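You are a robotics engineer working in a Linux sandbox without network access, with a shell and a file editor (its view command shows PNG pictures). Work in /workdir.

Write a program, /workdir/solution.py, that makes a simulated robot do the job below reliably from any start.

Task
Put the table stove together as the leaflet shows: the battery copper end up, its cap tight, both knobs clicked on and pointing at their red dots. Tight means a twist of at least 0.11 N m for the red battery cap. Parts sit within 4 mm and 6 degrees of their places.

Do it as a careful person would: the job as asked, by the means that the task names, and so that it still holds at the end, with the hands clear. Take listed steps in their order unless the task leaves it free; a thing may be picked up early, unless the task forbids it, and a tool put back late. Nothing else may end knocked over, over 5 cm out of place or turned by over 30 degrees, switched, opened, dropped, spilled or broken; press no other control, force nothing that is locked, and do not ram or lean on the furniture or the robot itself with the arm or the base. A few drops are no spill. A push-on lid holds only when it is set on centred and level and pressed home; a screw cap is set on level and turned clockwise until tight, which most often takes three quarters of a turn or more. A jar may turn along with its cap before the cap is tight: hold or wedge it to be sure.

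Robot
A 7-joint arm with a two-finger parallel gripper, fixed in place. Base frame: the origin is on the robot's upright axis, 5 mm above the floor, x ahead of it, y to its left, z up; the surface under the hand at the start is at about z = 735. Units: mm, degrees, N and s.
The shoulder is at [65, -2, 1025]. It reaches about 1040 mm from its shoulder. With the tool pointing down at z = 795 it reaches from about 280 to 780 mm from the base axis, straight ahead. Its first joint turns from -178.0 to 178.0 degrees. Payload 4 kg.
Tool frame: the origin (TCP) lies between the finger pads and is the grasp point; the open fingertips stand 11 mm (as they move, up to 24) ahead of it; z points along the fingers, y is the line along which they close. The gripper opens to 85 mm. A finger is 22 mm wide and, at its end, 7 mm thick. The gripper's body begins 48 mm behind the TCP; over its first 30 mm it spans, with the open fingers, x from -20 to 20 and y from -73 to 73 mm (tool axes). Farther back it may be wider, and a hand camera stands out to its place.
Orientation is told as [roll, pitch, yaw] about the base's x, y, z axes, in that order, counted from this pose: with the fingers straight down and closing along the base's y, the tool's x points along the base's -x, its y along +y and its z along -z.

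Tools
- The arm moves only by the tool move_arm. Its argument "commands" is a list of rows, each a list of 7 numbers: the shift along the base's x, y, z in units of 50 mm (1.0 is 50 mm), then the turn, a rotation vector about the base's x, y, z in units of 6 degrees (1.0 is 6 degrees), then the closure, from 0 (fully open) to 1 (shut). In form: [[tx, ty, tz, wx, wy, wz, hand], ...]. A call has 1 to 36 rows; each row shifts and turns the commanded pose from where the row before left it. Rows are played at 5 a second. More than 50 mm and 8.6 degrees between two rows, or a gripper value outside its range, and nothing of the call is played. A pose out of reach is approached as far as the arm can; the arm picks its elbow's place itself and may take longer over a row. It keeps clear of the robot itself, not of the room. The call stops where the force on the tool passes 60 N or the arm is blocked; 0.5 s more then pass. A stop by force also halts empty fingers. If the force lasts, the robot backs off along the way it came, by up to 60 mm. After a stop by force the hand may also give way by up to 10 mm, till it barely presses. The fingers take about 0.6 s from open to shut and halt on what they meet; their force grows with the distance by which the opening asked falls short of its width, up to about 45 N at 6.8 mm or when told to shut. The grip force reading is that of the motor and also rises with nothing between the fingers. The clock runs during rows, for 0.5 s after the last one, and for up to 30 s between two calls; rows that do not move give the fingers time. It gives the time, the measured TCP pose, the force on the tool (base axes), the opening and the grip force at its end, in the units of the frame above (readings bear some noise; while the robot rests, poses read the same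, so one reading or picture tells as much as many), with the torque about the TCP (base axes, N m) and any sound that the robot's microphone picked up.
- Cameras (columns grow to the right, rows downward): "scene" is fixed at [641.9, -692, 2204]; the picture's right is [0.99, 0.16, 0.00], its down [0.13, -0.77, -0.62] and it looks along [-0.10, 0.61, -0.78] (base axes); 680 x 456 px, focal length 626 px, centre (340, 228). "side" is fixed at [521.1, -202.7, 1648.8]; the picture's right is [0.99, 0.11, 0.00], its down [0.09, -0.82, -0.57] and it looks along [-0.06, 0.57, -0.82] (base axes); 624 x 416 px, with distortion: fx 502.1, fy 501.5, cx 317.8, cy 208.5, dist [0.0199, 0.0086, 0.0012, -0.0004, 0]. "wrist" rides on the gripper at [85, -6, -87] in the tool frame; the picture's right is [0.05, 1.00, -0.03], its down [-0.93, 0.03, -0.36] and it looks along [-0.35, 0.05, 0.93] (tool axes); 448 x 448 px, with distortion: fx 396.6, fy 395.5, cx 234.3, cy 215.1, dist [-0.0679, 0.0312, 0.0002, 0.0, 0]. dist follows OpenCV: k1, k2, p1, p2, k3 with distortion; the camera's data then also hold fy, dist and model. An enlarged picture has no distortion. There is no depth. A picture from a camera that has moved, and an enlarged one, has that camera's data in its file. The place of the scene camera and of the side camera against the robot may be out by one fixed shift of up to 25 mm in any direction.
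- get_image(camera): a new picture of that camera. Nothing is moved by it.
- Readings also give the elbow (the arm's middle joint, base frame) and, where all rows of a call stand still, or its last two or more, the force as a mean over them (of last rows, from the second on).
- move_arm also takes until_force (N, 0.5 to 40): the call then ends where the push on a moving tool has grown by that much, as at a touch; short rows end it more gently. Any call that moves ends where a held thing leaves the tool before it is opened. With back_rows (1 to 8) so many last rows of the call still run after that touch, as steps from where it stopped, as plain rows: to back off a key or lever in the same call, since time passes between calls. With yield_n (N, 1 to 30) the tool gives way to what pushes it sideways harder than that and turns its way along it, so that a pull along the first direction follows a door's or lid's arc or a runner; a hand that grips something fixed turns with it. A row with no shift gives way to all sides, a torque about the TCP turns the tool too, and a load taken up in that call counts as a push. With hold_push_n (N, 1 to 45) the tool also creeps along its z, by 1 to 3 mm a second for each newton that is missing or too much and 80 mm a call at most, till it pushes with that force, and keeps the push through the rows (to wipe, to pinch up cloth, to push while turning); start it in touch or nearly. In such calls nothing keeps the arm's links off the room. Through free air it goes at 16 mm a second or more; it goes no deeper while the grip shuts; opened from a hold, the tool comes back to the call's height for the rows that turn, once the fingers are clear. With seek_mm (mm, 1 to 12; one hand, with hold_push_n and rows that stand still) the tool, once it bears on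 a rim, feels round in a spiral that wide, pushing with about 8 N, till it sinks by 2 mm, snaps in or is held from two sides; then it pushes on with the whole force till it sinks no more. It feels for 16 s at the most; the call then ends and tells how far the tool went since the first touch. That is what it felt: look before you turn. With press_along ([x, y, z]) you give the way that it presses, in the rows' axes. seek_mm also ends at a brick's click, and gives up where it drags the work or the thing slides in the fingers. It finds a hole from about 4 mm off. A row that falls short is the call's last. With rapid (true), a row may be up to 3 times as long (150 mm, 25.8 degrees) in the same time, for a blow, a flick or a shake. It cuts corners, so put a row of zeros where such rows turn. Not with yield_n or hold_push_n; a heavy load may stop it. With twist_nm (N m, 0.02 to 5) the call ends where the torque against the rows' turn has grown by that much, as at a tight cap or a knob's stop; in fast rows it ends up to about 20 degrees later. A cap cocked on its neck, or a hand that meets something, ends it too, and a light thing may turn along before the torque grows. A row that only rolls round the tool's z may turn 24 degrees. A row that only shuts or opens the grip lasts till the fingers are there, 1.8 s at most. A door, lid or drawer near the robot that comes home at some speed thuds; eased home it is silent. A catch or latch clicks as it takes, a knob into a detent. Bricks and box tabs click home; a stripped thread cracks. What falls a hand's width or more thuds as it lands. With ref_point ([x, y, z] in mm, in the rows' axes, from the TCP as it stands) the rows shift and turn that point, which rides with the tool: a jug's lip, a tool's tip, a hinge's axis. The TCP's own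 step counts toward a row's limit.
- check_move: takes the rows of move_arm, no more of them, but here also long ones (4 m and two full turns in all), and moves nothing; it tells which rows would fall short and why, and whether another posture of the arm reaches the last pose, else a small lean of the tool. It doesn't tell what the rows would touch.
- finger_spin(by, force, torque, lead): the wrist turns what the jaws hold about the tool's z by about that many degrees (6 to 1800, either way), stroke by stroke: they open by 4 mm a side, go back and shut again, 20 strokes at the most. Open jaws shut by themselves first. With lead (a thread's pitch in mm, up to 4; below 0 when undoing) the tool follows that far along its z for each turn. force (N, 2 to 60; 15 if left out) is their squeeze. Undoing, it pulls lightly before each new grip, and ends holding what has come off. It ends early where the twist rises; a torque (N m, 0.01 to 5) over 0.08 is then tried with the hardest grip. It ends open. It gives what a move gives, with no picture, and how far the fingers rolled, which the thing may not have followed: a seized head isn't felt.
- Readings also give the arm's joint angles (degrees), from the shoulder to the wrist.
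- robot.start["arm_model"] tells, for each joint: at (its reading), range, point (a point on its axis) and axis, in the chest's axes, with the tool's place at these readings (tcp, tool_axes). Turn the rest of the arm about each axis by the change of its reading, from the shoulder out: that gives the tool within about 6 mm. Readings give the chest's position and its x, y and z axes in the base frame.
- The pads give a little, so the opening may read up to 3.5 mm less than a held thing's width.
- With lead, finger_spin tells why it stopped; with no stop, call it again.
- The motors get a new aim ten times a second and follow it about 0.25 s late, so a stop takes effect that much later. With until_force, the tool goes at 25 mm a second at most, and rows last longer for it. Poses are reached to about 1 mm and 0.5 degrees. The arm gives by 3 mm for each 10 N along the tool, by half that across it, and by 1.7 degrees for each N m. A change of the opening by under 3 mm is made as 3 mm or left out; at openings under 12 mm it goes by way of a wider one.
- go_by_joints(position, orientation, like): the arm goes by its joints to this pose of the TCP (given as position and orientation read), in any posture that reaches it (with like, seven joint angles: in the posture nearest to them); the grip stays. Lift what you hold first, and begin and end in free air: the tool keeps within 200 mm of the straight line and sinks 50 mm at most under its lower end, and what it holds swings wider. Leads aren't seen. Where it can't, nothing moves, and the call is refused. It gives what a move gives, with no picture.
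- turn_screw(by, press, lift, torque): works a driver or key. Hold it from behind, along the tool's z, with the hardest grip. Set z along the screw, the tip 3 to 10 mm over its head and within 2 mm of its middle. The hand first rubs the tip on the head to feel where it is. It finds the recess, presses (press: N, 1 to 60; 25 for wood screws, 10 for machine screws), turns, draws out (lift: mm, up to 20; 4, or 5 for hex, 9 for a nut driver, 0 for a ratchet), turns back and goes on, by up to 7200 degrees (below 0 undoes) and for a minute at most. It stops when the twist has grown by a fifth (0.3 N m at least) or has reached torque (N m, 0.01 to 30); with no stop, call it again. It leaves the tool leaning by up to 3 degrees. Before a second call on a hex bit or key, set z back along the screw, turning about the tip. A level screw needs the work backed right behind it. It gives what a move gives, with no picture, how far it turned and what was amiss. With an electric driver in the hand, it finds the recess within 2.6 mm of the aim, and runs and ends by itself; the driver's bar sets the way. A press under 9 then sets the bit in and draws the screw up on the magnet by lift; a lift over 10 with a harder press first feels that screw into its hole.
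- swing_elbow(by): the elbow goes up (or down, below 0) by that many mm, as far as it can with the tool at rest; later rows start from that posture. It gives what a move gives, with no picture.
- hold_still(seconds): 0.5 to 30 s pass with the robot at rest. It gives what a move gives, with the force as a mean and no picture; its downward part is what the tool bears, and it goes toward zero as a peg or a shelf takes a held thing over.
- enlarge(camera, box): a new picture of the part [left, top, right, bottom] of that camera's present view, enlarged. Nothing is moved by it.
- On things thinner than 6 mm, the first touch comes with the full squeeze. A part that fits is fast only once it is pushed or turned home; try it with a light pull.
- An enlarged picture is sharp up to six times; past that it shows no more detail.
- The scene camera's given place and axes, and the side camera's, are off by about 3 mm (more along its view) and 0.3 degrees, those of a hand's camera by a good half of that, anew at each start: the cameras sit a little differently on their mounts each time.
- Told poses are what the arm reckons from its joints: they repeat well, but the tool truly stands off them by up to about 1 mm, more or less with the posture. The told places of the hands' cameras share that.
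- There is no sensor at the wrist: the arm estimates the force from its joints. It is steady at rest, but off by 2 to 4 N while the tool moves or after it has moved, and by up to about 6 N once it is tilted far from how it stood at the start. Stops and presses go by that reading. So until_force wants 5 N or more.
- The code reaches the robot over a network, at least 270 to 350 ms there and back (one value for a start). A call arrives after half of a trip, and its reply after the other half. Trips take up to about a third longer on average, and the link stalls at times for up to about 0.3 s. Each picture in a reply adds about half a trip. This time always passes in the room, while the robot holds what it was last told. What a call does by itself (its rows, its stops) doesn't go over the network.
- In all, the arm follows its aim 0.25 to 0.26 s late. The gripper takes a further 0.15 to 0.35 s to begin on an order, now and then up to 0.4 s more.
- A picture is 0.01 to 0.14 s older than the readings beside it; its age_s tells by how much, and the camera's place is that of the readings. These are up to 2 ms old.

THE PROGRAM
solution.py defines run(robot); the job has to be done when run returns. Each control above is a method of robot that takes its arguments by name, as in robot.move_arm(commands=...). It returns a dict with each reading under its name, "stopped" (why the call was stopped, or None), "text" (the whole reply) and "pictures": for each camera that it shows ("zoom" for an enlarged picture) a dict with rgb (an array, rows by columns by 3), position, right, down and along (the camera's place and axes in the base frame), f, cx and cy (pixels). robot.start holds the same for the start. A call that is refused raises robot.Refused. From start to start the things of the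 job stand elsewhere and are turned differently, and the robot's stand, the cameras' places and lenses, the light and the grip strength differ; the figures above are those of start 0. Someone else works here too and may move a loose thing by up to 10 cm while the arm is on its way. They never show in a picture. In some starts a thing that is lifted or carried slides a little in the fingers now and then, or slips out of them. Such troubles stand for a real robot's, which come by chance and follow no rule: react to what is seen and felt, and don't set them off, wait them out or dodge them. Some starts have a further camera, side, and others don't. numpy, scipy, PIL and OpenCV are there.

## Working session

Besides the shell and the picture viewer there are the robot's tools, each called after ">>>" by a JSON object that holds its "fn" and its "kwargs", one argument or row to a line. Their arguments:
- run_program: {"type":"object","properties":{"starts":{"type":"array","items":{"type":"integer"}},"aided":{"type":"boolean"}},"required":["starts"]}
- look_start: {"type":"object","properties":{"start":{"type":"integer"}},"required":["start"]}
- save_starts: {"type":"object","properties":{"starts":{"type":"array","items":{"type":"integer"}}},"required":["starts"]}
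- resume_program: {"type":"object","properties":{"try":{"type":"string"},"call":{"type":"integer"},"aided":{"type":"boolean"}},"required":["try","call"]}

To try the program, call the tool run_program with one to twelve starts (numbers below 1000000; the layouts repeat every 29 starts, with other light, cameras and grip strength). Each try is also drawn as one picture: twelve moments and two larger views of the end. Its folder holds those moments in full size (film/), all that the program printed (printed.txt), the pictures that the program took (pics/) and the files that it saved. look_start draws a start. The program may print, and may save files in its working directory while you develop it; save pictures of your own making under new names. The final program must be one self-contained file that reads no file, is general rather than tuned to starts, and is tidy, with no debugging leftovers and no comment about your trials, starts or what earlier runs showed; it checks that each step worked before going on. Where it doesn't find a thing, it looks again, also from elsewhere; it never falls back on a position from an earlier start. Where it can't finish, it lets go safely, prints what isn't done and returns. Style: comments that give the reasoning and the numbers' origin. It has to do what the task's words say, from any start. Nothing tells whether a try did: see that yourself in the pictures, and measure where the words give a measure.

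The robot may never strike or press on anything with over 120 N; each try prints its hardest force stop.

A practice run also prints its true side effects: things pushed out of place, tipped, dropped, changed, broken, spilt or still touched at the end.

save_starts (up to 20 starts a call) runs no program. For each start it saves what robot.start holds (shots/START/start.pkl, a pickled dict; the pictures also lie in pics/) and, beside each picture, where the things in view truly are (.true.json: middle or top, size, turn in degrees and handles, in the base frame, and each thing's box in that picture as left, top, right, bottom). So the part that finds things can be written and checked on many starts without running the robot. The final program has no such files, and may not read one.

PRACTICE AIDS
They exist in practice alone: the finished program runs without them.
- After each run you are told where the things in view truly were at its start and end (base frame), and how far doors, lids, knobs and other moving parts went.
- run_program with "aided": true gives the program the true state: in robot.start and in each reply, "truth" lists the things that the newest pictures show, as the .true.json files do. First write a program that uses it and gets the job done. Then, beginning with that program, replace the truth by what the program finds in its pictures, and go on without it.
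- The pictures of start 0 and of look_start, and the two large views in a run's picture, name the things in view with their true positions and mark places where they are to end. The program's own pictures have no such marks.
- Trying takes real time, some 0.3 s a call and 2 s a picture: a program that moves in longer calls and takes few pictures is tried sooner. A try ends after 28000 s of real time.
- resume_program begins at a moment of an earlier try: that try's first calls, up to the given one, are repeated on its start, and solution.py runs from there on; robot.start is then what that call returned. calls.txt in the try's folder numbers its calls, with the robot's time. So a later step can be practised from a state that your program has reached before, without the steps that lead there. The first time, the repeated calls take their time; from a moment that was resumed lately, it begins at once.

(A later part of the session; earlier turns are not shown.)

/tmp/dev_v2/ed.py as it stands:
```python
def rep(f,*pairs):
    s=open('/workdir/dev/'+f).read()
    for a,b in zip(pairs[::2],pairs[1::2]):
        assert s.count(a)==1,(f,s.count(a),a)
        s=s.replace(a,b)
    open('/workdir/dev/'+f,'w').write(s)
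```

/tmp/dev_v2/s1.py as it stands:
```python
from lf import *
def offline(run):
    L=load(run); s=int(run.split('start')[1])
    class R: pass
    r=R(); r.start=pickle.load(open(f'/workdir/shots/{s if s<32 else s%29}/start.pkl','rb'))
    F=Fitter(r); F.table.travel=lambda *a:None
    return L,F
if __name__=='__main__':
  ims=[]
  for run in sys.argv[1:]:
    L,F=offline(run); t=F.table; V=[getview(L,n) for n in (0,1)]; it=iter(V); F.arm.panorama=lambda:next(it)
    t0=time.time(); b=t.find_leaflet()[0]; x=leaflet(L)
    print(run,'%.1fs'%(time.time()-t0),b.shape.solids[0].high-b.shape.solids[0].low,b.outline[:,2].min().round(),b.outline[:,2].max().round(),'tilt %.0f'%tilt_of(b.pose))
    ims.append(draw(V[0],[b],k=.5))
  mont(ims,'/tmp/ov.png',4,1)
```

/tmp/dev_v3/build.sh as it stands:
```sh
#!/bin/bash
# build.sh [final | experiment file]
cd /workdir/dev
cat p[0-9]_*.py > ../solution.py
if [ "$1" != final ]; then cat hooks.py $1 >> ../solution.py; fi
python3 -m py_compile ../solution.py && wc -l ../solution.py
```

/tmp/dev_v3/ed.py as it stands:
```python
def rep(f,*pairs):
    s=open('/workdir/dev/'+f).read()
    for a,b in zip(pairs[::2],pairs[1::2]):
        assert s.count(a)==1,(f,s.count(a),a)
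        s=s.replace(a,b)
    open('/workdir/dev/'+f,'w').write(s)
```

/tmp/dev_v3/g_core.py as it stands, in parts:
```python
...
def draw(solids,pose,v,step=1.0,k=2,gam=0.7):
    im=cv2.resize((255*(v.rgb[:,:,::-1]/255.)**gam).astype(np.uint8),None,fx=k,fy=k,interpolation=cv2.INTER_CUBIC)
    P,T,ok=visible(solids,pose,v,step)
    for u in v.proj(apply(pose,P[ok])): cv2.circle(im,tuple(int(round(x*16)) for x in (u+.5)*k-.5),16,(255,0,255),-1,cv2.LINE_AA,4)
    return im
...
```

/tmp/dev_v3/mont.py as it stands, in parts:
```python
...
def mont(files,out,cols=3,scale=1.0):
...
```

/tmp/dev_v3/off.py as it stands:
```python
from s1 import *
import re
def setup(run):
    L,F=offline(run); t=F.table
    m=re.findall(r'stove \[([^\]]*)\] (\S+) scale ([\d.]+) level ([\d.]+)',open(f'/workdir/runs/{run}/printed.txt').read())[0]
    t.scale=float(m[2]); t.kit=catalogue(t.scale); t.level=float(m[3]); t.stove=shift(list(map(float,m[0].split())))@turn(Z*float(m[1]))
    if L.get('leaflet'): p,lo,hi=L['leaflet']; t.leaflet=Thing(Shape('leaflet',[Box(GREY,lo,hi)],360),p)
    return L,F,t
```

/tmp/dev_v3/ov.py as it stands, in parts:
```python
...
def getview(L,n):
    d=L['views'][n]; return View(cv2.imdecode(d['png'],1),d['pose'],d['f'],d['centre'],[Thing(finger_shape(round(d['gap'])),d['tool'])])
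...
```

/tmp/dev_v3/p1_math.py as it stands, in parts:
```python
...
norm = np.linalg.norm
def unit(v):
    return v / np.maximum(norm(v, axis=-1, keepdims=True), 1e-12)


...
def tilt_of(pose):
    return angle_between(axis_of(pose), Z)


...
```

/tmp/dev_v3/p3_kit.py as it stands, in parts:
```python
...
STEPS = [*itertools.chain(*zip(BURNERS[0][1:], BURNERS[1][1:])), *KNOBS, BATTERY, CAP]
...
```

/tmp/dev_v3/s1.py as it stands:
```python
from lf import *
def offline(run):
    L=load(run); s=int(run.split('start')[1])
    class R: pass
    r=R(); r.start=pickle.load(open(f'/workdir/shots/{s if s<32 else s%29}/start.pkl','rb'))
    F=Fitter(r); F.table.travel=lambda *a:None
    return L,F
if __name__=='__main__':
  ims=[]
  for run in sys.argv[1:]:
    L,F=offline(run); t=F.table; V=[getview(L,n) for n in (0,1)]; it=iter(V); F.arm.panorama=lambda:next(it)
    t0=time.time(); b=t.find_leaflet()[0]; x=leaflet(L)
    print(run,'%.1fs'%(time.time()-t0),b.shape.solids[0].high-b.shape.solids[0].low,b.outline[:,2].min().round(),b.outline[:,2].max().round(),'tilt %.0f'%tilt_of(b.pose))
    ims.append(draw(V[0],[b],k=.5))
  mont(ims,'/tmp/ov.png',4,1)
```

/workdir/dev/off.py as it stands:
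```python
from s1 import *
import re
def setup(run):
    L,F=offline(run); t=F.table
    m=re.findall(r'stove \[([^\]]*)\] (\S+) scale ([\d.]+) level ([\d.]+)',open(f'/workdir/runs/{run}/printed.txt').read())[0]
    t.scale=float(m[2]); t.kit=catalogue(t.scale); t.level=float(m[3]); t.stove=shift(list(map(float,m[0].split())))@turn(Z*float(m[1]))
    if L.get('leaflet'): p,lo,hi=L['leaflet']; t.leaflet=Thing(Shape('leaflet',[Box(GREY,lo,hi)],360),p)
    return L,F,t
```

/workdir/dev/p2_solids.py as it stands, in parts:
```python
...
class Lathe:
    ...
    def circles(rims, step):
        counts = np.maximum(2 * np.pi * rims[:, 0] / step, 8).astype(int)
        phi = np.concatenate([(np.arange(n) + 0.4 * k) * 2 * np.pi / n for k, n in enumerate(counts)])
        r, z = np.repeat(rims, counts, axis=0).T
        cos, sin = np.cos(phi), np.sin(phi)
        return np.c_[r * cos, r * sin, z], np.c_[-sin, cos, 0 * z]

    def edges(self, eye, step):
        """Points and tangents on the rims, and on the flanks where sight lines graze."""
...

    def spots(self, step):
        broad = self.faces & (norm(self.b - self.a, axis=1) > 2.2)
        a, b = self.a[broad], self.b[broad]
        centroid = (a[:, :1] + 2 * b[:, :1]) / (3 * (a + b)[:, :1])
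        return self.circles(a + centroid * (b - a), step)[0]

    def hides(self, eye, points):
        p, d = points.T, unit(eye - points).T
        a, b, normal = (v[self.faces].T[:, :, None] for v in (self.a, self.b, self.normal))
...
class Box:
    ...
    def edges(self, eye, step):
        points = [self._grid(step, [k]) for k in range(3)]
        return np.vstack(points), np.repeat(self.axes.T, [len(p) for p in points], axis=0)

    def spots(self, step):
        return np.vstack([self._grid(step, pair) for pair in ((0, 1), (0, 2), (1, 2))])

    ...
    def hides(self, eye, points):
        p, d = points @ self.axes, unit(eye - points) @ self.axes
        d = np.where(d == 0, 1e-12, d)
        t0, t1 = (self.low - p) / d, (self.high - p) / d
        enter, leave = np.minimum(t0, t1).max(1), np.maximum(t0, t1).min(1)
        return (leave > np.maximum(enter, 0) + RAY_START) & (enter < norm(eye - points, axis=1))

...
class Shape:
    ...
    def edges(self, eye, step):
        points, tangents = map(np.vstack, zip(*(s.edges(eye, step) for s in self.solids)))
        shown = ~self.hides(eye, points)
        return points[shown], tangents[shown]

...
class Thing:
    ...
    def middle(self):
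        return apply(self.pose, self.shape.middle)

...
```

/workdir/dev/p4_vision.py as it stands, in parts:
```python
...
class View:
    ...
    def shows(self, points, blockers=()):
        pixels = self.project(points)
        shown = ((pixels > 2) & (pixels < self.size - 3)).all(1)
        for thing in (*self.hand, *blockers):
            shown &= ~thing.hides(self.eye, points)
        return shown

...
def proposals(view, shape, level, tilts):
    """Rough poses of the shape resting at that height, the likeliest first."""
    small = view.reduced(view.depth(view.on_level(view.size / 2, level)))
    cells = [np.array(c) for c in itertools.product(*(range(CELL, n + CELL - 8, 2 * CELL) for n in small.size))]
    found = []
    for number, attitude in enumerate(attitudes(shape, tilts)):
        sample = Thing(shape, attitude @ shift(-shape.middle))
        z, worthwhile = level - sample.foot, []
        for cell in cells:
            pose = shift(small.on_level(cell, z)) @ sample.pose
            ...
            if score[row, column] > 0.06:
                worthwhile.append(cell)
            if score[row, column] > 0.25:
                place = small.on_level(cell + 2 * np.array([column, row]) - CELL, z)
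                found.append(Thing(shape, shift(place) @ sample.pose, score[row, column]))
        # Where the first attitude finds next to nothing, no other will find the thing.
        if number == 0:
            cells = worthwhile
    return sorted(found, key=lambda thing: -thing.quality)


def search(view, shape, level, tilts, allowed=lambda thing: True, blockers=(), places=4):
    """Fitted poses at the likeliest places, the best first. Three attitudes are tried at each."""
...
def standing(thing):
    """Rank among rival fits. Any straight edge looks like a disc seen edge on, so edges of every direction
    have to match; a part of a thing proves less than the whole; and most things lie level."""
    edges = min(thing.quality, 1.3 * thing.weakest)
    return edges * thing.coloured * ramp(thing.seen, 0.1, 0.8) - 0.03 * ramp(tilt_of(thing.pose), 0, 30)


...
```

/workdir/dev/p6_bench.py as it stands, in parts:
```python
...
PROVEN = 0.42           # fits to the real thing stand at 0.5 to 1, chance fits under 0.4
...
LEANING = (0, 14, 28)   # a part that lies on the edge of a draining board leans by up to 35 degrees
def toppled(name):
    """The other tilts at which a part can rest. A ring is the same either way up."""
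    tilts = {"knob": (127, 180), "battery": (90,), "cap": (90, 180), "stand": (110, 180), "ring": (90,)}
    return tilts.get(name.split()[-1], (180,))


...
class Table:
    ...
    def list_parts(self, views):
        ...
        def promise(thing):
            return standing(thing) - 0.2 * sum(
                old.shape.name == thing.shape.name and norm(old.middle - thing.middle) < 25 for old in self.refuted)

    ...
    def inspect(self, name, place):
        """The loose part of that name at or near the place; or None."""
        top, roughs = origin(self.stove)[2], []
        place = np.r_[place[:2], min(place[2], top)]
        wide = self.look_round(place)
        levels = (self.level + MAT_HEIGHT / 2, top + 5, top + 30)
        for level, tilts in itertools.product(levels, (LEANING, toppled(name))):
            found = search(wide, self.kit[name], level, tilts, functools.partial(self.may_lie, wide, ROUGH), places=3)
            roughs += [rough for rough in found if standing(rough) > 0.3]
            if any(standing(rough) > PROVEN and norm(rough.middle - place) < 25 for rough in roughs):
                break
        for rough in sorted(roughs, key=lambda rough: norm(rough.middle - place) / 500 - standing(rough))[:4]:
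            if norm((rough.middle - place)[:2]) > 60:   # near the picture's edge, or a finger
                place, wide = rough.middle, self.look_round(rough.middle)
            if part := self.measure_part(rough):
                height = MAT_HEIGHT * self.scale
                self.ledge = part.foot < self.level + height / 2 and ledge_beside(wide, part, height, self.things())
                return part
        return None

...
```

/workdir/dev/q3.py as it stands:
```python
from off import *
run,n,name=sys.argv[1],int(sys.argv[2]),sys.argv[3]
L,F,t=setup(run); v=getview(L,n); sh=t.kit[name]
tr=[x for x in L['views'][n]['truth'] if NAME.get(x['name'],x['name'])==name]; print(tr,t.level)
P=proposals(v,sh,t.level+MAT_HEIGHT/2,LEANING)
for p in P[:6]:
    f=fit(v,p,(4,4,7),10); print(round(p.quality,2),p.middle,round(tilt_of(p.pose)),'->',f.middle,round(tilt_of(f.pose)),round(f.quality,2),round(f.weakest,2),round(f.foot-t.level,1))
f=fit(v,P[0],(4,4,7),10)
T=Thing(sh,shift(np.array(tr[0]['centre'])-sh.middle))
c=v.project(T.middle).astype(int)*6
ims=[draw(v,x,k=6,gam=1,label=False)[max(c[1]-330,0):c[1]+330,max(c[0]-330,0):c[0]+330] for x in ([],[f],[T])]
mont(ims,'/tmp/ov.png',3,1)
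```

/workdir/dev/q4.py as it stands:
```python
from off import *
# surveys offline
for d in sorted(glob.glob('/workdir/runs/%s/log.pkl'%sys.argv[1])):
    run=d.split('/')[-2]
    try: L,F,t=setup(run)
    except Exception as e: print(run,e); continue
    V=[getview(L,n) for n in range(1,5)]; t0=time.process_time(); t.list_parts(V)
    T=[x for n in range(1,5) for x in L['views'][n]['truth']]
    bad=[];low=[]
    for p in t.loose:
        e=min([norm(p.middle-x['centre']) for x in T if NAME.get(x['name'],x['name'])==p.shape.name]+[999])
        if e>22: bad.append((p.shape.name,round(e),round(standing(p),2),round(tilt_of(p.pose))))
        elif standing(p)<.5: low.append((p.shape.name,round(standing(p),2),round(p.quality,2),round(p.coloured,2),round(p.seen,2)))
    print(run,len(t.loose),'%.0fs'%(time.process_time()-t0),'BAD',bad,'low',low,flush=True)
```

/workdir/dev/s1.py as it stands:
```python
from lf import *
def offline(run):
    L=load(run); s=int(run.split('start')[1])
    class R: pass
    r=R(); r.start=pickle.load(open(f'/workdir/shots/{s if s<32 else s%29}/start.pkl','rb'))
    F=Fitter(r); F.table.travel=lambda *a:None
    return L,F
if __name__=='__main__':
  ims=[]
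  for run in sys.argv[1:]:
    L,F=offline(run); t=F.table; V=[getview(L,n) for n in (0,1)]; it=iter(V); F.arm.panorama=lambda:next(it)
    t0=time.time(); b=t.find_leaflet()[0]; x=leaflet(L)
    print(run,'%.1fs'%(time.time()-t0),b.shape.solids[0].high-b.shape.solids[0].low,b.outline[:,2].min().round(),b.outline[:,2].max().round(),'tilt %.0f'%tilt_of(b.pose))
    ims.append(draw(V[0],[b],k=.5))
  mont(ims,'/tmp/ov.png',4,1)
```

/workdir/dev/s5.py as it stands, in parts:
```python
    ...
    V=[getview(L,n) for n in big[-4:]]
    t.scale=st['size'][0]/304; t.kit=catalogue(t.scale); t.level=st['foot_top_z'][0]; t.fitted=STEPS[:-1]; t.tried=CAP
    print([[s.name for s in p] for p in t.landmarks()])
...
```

View /tmp/ov.png

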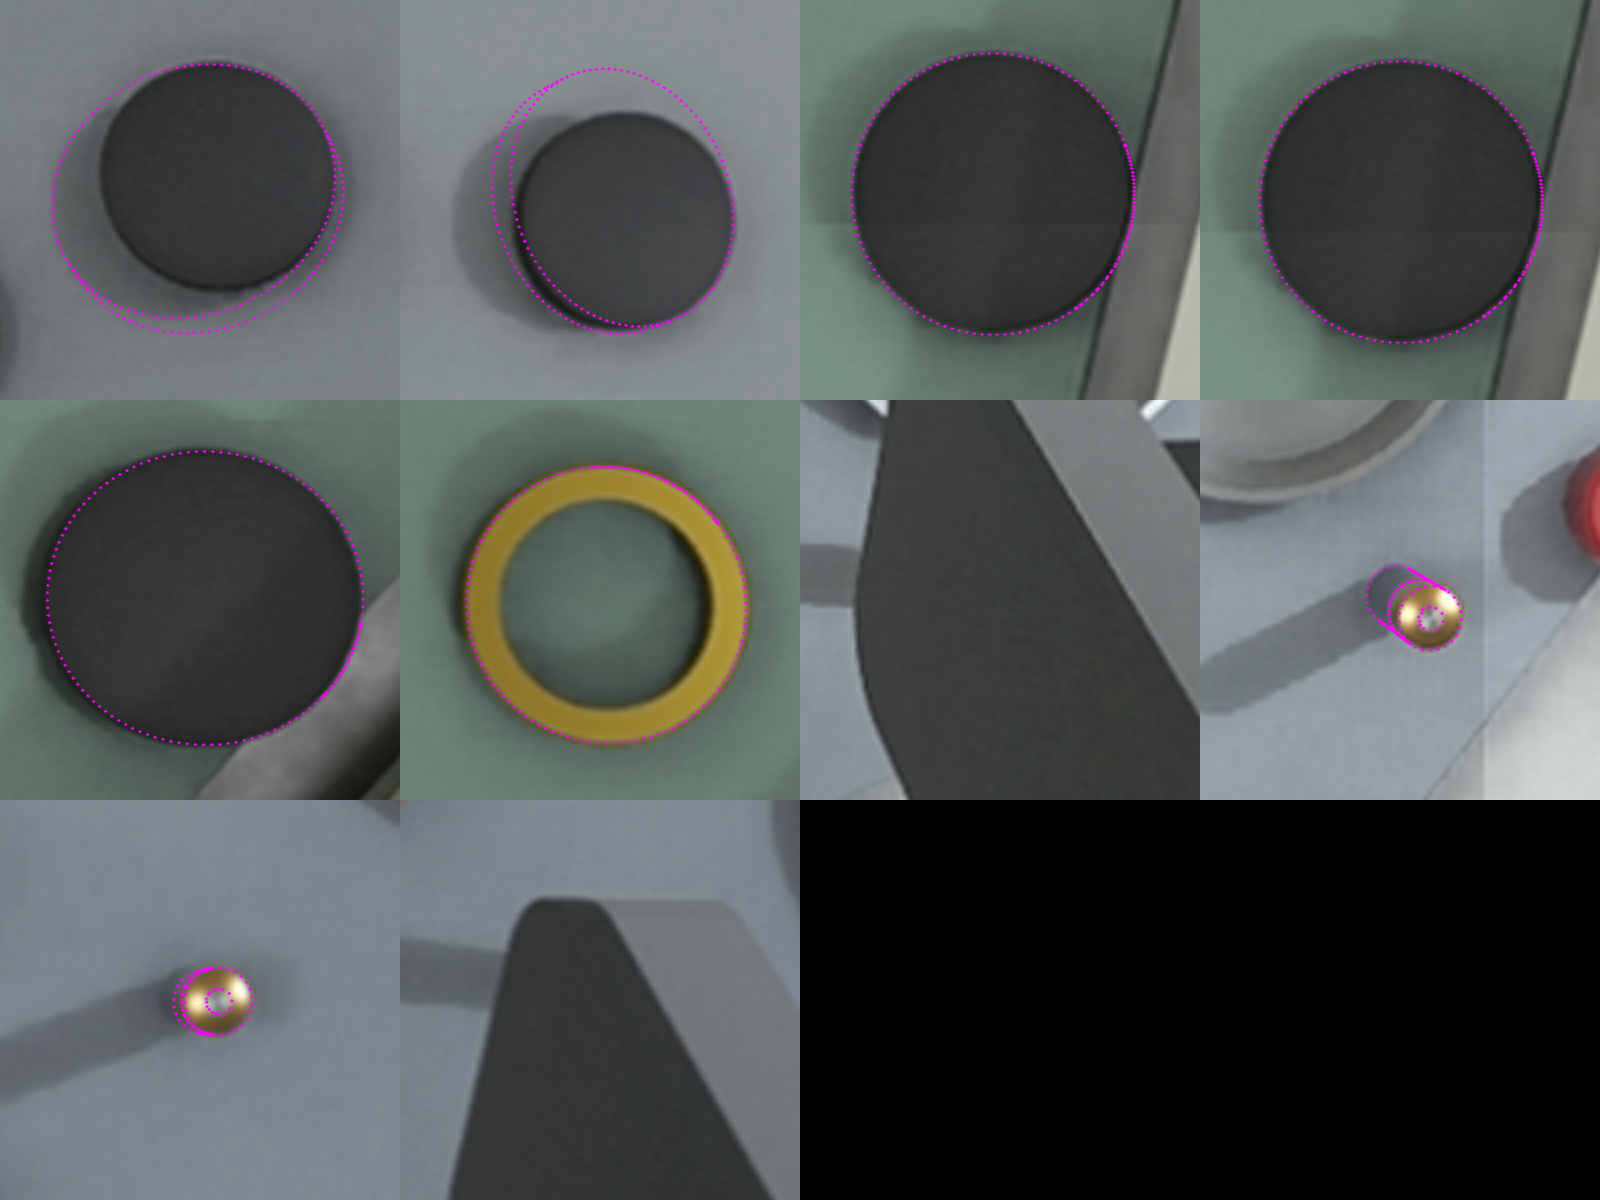

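```bash
cd /workdir/dev && export OMP_NUM_THREADS=1 OPENBLAS_NUM_THREADS=1 && python3 - <<'EOF'
from ed import rep
rep('p2_solids.py','''    def spots(self, step):
        broad = self.faces & (norm(self.b - self.a, axis=1) > 2.2)
        a, b = self.a[broad], self.b[broad]
        centroid = (a[:, :1] + 2 * b[:, :1]) / (3 * (a + b)[:, :1])
        return self.circles(a + centroid * (b - a), step)[0]
''','''    def spots(self, step):
        """Points amid each face; on a wide one also near its rim, where a disc and a ring differ in colour."""
        broad = self.faces & (norm(self.b - self.a, axis=1) > 2.2)
        a, b = self.a[broad], self.b[broad]
        centroid = (a[:, :1] + 2 * b[:, :1]) / (3 * (a + b)[:, :1])
        near_rim = np.where(a[:, :1] > b[:, :1], a + 3 * unit(b - a), b + 3 * unit(a - b))
        return self.circles(np.vstack([a + centroid * (b - a), near_rim[abs(b - a)[:, 0] > 13]]), step)[0]
''','''        points, tangents = map(np.vstack, zip(*(s.edges(eye, step) for s in self.solids)))
        shown = ~self.hides(eye, points)
''','''        """The edge points that show, with their tangents; a step apart as the eye sees them."""
        points, tangents = map(np.vstack, zip(*(s.edges(eye, step) for s in self.solids)))
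        run = np.cumsum(norm(np.cross(tangents, unit(eye - points)), axis=1))
        shown = (np.diff(run // 1, prepend=0) > 0) & ~self.hides(eye, points)
''')
EOF
sed -i 's/        run = np.cumsum/        length = np.cumsum/; s/np.diff(run \/\/ 1/np.diff(length \/\/ 1/' p2_solids.py
(python3 q4.py '01[46]_*' > /tmp/a.txt 2>&1 &  python3 q4.py '017_*' >/tmp/b.txt 2>&1; wait); cat /tmp/a.txt /tmp/b.txt | sed 's/np.float64//g'
```

```text
014_start1 14 7s BAD [] low [('battery', (0.44), (0.58), 0.75, (1.0))]
014_start2 12 15s BAD [('battery', 592, (0.44), 92)] low []
014_start3 13 12s BAD [] low []
014_start4 13 90s BAD [('knob', 480, (0.45), 178)] low []
014_start5 13 11s BAD [] low []
014_start6 14 7s BAD [] low [('battery', (0.49), (0.62), 0.79, (1.0))]
016_start1 14 9s BAD [] low []
016_start10 14 11s BAD [] low []
016_start5 14 122s BAD [] low []
016_start7 14 13s BAD [] low [('battery', (0.42), (0.58), 0.74, (1.0))]
016_start9 14 12s BAD [] low []
017_start0 14 13s BAD [] low [('battery', (0.49), (0.63), 0.78, (1.0))]
017_start1 14 9s BAD [] low []
017_start13 14 89s BAD [] low []
017_start16 14 12s BAD [] low []
017_start17 14 84s BAD [] low [('battery cap', (0.47), (0.62), 0.76, (1.0)), ('battery', (0.34), (0.43), 0.79, (1.0))]
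017_start3 14 11s BAD [] low []
017_start4 14 17s BAD [] low [('battery', (0.41), (0.6), 0.95, (1.0))]
017_start9 14 12s BAD [] low []
```

```bash
cd /workdir/dev && export OMP_NUM_THREADS=1 OPENBLAS_NUM_THREADS=1 && python3 - <<'EOF'
from ed import rep
rep('p6_bench.py','''            return standing(thing) - 0.2 * sum(
''','''            return standing(thing) - 0.1 * (tilt_of(thing.pose) > 45) - 0.2 * sum(
''')
EOF
cat > q6.py <<'EOF'
from off import *
# replay wide views of inspect offline
import collections
for d in sorted(glob.glob('/workdir/runs/%s/log.pkl'%sys.argv[1])):
    run=d.split('/')[-2]; L,F,t=setup(run); out=[]
    W=collections.OrderedDict()
    for f in L['fits']:
        if f['tag']=='search' and L['views'][f['view']]['f']<500 and f['name'] in [s.name for s in STEPS]: W[f['view']]=f['name']
    t0=time.process_time()
    for n,name in W.items():
        v=getview(L,n); t.fitted=STEPS[:[s.name for s in STEPS].index(name)]
        T=[np.array(x['centre']) for x in L['views'][n]['truth'] if NAME.get(x['name'],x['name'])==name and x['foot_top_z'][0]<t.level+25 and v.shows(np.array([x['centre']]))[0]]
        R=[r for tl in (LEANING,toppled(name)) for r in search(v,t.kit[name],t.level+5,tl,functools.partial(t.may_lie,v,20),places=3)]
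        good=[round(float(standing(r)),2) for r in R if any(norm(r.middle-c)<22 for c in T)]
        bad=[round(float(standing(r)),2) for r in R if standing(r)>.3 and not any(norm(r.middle-c)<22 for c in T)]
        if bad or (T and max(good+[0])<.5): out.append((n,name.split()[-1],len(T),max(good+[0]),bad))
    print(run,'%.0fs'%(time.process_time()-t0),out,flush=True)
EOF
(python3 q6.py '017_start1*' > /tmp/a.txt 2>&1 &  python3 q6.py '017_start[0349]' >/tmp/b.txt 2>&1; wait); cat /tmp/a.txt /tmp/b.txt; ./build.sh
```

```text
017_start1 17s [(57, 'lid', 1, 0.92, [0.37]), (81, 'knob', 1, 0.65, [0.34])]
017_start13 52s [(28, 'head', 0, 0, [0.39]), (49, 'head', 1, 0.68, [0.32]), (73, 'lid', 1, 0.91, [0.4]), (97, 'knob', 0, 0, [0.3, 0.39]), (103, 'knob', 1, 0.23, [0.31]), (108, 'knob', 1, 0.45, []), (114, 'battery', 1, 0.71, [0.4])]
017_start16 32s [(46, 'lid', 1, 0.95, [0.43, 0.32]), (52, 'lid', 1, 0.92, [0.36, 0.32]), (72, 'knob', 1, 0.82, [0.38]), (80, 'knob', 1, 0.71, [0.36]), (91, 'battery', 1, 0.8, [0.38])]
017_start17 32s [(10, 'bowl', 1, 0.79, [0.37]), (70, 'knob', 1, 0.59, [0.47, 0.61]), (78, 'knob', 2, 0.69, [0.31]), (84, 'knob', 1, 0.73, [0.37]), (92, 'battery', 0, 0, [0.36, 0.34]), (106, 'battery', 1, 0.83, [0.39, 0.32])]
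017_start0 23s [(73, 'knob', 1, 0.67, [0.37]), (79, 'knob', 1, 0.69, [0.33])]
017_start3 21s [(46, 'lid', 1, 0.75, [0.39, 0.31]), (70, 'knob', 1, 0.64, [0.4, 0.37]), (84, 'battery', 1, 0.75, [0.35, 0.32])]
017_start4 26s [(10, 'bowl', 1, 0.69, [0.48]), (16, 'bowl', 1, 0, []), (76, 'knob', 1, 0.69, [0.34, 0.33]), (82, 'knob', 1, 0.7, [0.44, 0.33])]
017_start9 28s [(28, 'head', 1, 0.73, [0.37]), (46, 'lid', 1, 0.4, [0.32]), (70, 'knob', 1, 0.65, [0.35, 0.35])]
1704 ../solution.py
```

```bash
cd /workdir/dev && export OMP_NUM_THREADS=1 OPENBLAS_NUM_THREADS=1 && cat > q7.py <<'EOF'
from off import *
ims=[]
for a in sys.argv[1:]:
    run,n,name=a.split(':'); n=int(n); L,F,t=setup(run); v=getview(L,n); t.fitted=STEPS[:[s.name for s in STEPS].index(name)]
    R=[r for tl in (LEANING,toppled(name)) for r in search(v,t.kit[name],t.level+5,tl,functools.partial(t.may_lie,v,20),places=3) if standing(r)>.2]
    print(a,[(x['centre'],x['tilt']) for x in L['views'][n]['truth'] if NAME.get(x['name'],x['name'])==name],[(r.middle.round(),round(tilt_of(r.pose)),round(float(standing(r)),2),round(float(r.seen),2),round(r.coloured,2)) for r in R])
    ims.append(draw(v,R,k=1.3,label=False))
mont(ims,'/tmp/ov.png',3,1)
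EOF
python3 q7.py 017_start13:103:knob 017_start13:108:knob 017_start17:70:knob '017_start4:16:drip bowl' '017_start4:10:drip bowl' '017_start9:46:large burner lid'
```

```text
017_start13:103:knob [([506.0, 350.0, 822.0], 0), ([535.0, -52.0, 768.0], 34)] [(array([546.,  79., 769.]), 16, 0.31, 1.0, 0.95), (array([700., 225., 765.]), 112, 0.29, 1.0, 1.0), (array([538., -41., 770.]), 120, 0.23, 0.67, 1.0)]
017_start13:108:knob [([506.0, 350.0, 822.0], 0), ([535.0, -52.0, 768.0], 34)] [(array([534., -50., 769.]), 38, 0.43, 1.0, 1.0), (array([679., 194., 777.]), 36, 0.26, 0.81, 1.0), (array([539., -52., 759.]), 129, 0.45, 1.0, 1.0)]
017_start17:70:knob [([130.0, 381.0, 743.0], 127), ([460.0, 65.0, 754.0], 0)] [(array([193., 335., 752.]), 43, 0.47, 1.0, 1.0), (array([124., 385., 760.]), 37, 0.41, 1.0, 1.0), (array([196., 335., 749.]), 133, 0.61, 1.0, 1.0), (array([133., 380., 739.]), 127, 0.59, 1.0, 1.0)]
017_start4:16:drip bowl [([185.0, 608.0, 750.0], 0), ([670.0, -85.0, 750.0], 0)] []
017_start4:10:drip bowl [([185.0, 608.0, 750.0], 0), ([670.0, -85.0, 750.0], 0)] [(array([185., 607., 750.]), 0, 0.69, 1.0, 1.0), (array([  2., 617., 759.]), 38, 0.48, 1.0, 1.0), (array([187., 611., 743.]), 173, 0.39, 1.0, 1.0)]
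017_start9:46:large burner lid [([269.0, 585.0, 767.0], 0)] [(array([269., 588., 764.]), 20, 0.4, 1.0, 1.0), (array([147., 473., 768.]), 32, 0.32, 1.0, 1.0), (array([320., 633., 768.]), 30, 0.21, 1.0, 1.0), (array([139., 460., 761.]), 171, 0.22, 1.0, 1.0)]
```

View /tmp/ov.png

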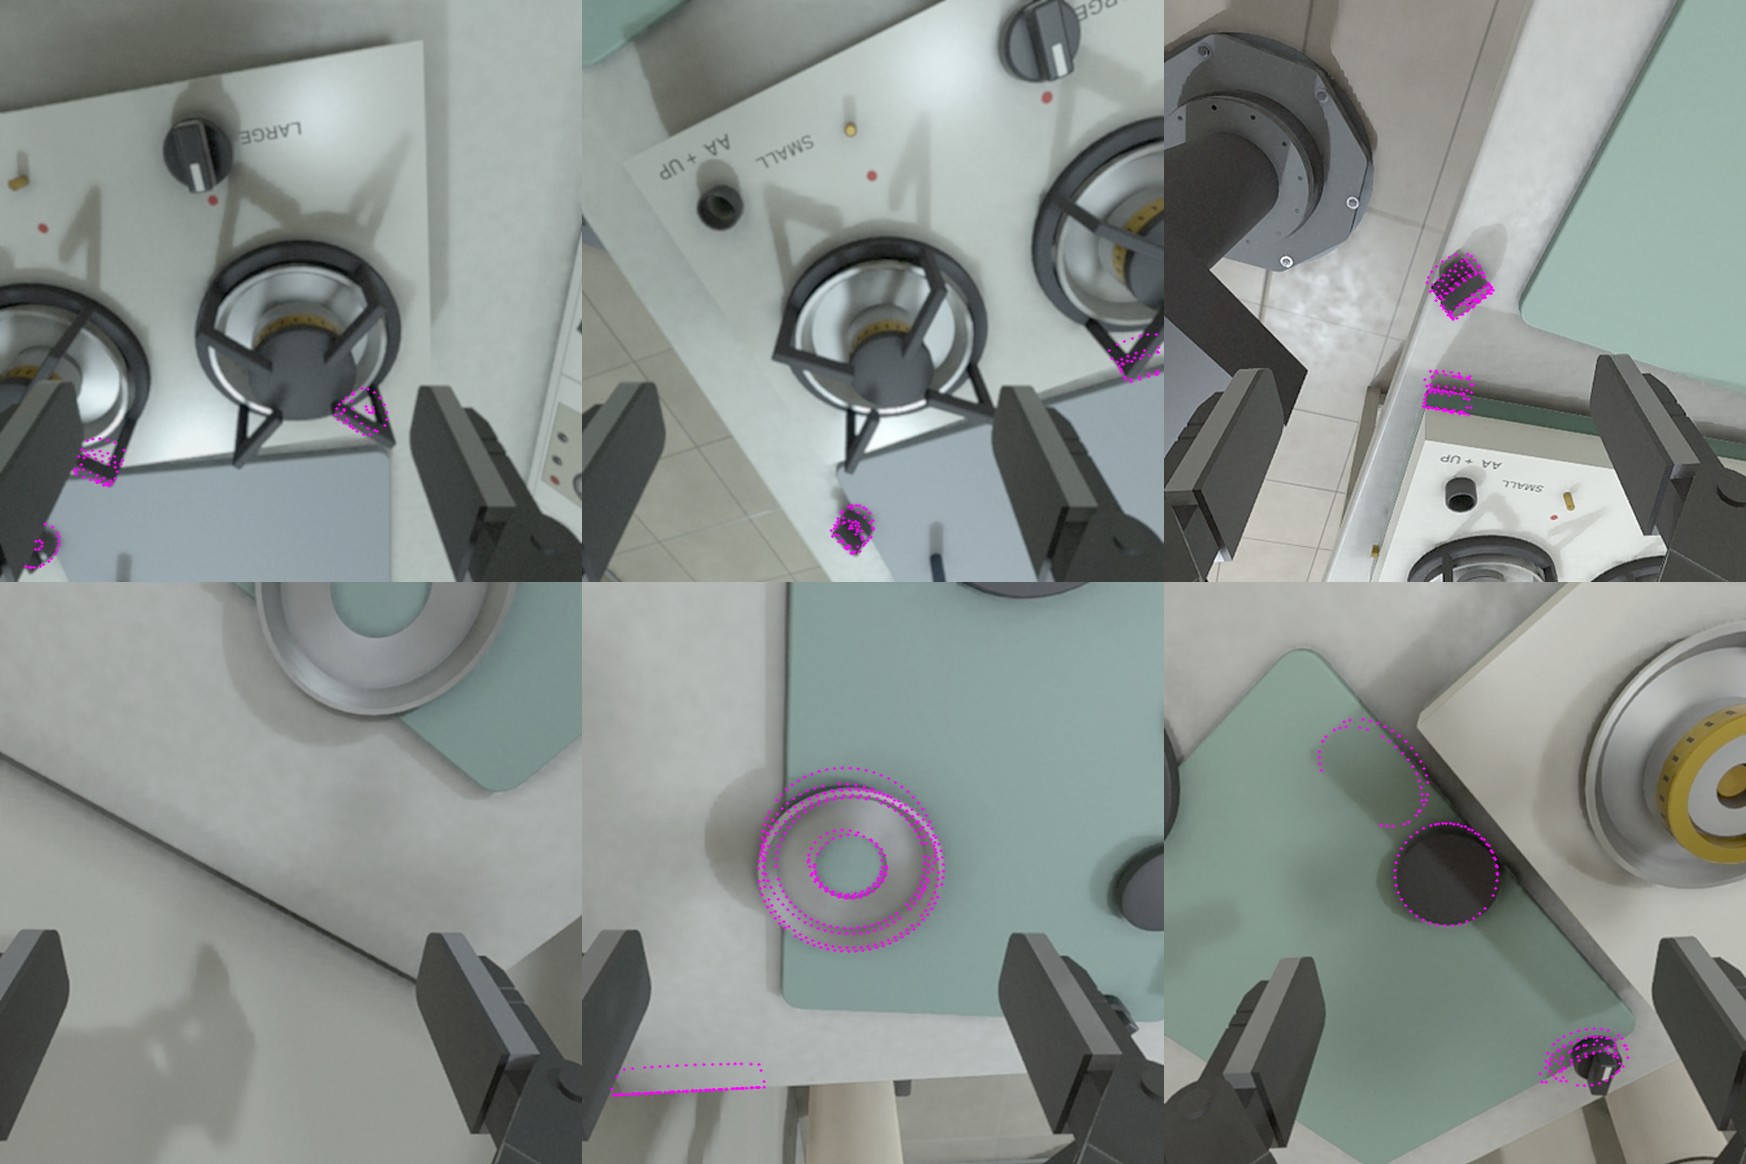

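```bash
cd /workdir/dev && export OMP_NUM_THREADS=1 OPENBLAS_NUM_THREADS=1 && python3 q3.py 017_start9 46 'large burner lid'; grep -E "v4[678] " ../runs/017_start9/printed.txt | cut -c1-170
```

```text
[{'name': 'large burner lid', 'centre': [269.0, 585.0, 767.0], 'size': [57.0, 57.0, 14.0], 'yaw': 109.0, 'tilt': 0, 'foot_top_z': [760.0, 774.0]}] 748.7
0.85 [271.9  589.02 768.83] 28 -> [267.77 587.91 762.17] 32 0.59 0.3 -2.7
0.82 [270.13 587.23 764.8 ] 14 -> [269.42 587.79 763.66] 20 0.54 0.33 1.8
0.79 [272.17 587.61 768.83] 28 -> [269.3  587.71 763.48] 21 0.53 0.31 1.5
0.78 [271.62 590.43 768.83] 28 -> [268.28 588.25 763.18] 33 0.61 0.32 -2.0
0.78 [270.13 587.23 764.8 ] 14 -> [269.48 587.72 763.81] 20 0.54 0.32 2.0
0.75 [272.17 587.61 768.83] 28 -> [269.73 587.82 764.22] 20 0.53 0.32 2.4
  v46 search large burner lid q0.62 s1.00 c1.0 at[268.1 588.1 762.7] tilt 31.8  err[-0.9  3.1 -4.3] truetilt 0
  v46 search large burner lid q0.35 s1.00 c1.0 at[136.5 465.1 762.1] tilt 12.9  err[-132.5 -119.9   -4.9] truetilt 0
  v47 inspect large burner lid q0.42 s1.00 c1.0 at[268.5 587.6 764.6] tilt 38.4 d[ 0.4 -0.4  1.9] [-4.5  6.4  3.4] err[-0.5  2.6 -2.4] truetilt 0
  v47 search large burner lid q0.81 s1.00 c1.0 at[269.  586.8 766. ] tilt 1.2  err[-0.   1.8 -1. ] truetilt 0
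  v47 search large burner lid q0.46 s1.00 c1.0 at[268.8 586.8 772.1] tilt 179.0  err[-0.2  1.8  5.1] truetilt 0
  v48 pick large burner lid q0.83 s1.00 c1.0 at[269.  586.2 766.1] tilt 1.4 d[ 0.4 -0.5  0.8] [-0.6 -1.3  0. ] err[-0.   1.2 -0.9] truetilt 0
```

View /tmp/ov.png

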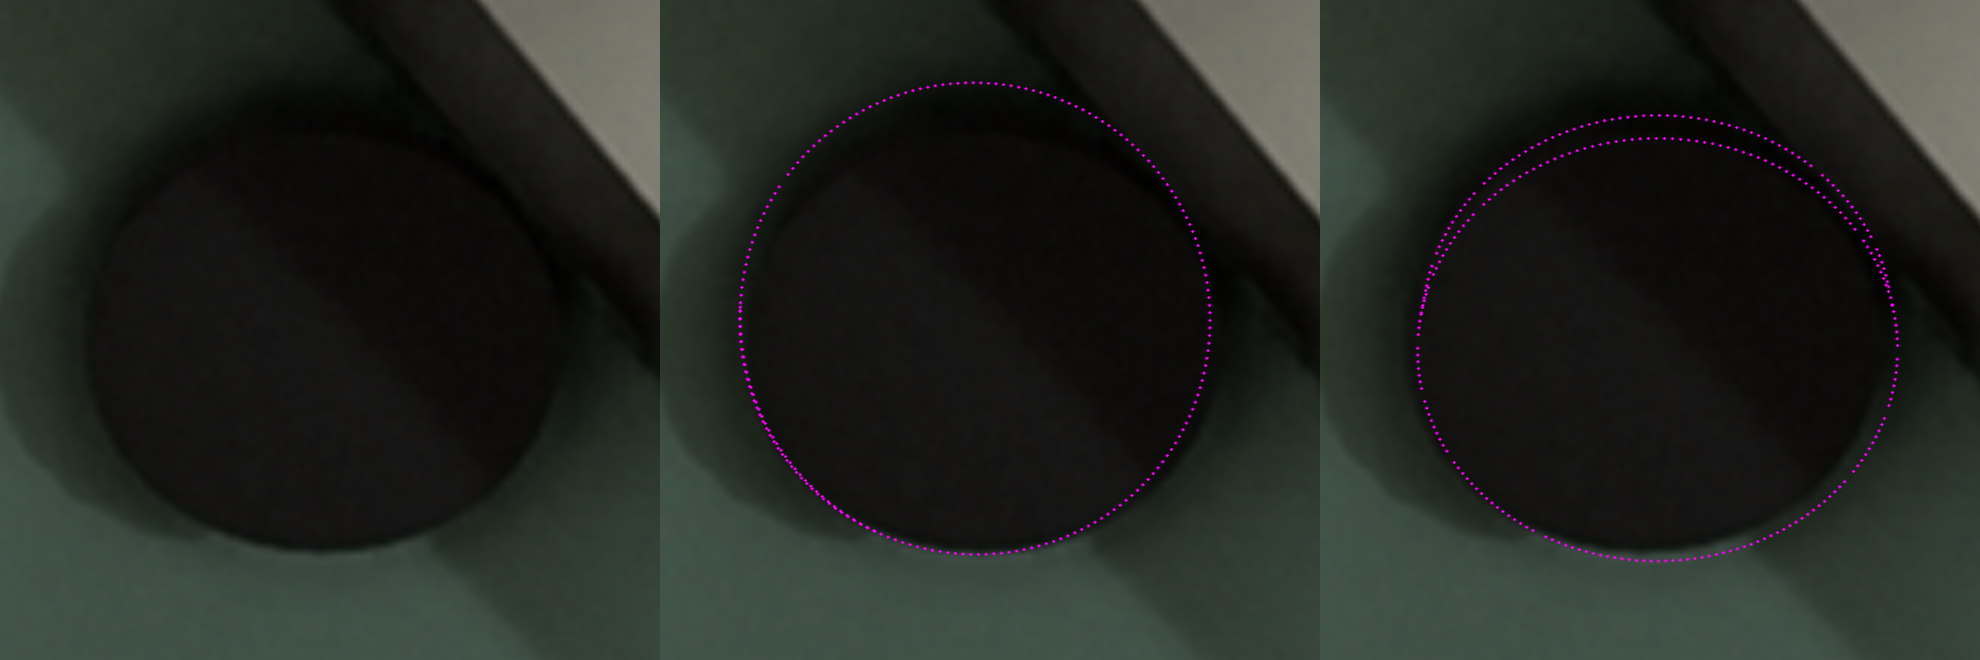

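```bash
cd /workdir/dev && export OMP_NUM_THREADS=1 OPENBLAS_NUM_THREADS=1 && python3 - <<'EOF'
from ed import rep
rep('p4_vision.py','''    """Rough poses of the shape resting at that height, the likeliest first."""''','''    """Rough poses of the shape resting at that height, the likeliest first. Level ones have a head start."""''',
'''    return sorted(found, key=lambda thing: -thing.quality)''','''    return sorted(found, key=lambda thing: -thing.quality * (1.15 if thing.pose[2, 2] > 0.999 else 1))''')
rep('p6_bench.py','if standing(rough) > 0.3]','if standing(rough) > PROVEN / 2]')
EOF
python3 q7.py '017_start9:46:large burner lid' '017_start13:22:large burner head'; ./build.sh
```

```text
017_start9:46:large burner lid [([269.0, 585.0, 767.0], 0)] [(array([269., 588., 764.]), 20, 0.4, 1.0, 1.0), (array([147., 473., 768.]), 32, 0.32, 1.0, 1.0), (array([320., 633., 768.]), 30, 0.21, 1.0, 1.0), (array([139., 460., 761.]), 171, 0.22, 1.0, 1.0)]
017_start13:22:large burner head [([509.0, 590.0, 758.0], 0)] [(array([509., 586., 749.]), 9, 0.68, 1.0, 1.0), (array([510., 585., 741.]), 170, 0.71, 1.0, 1.0)]
1704 ../solution.py
```

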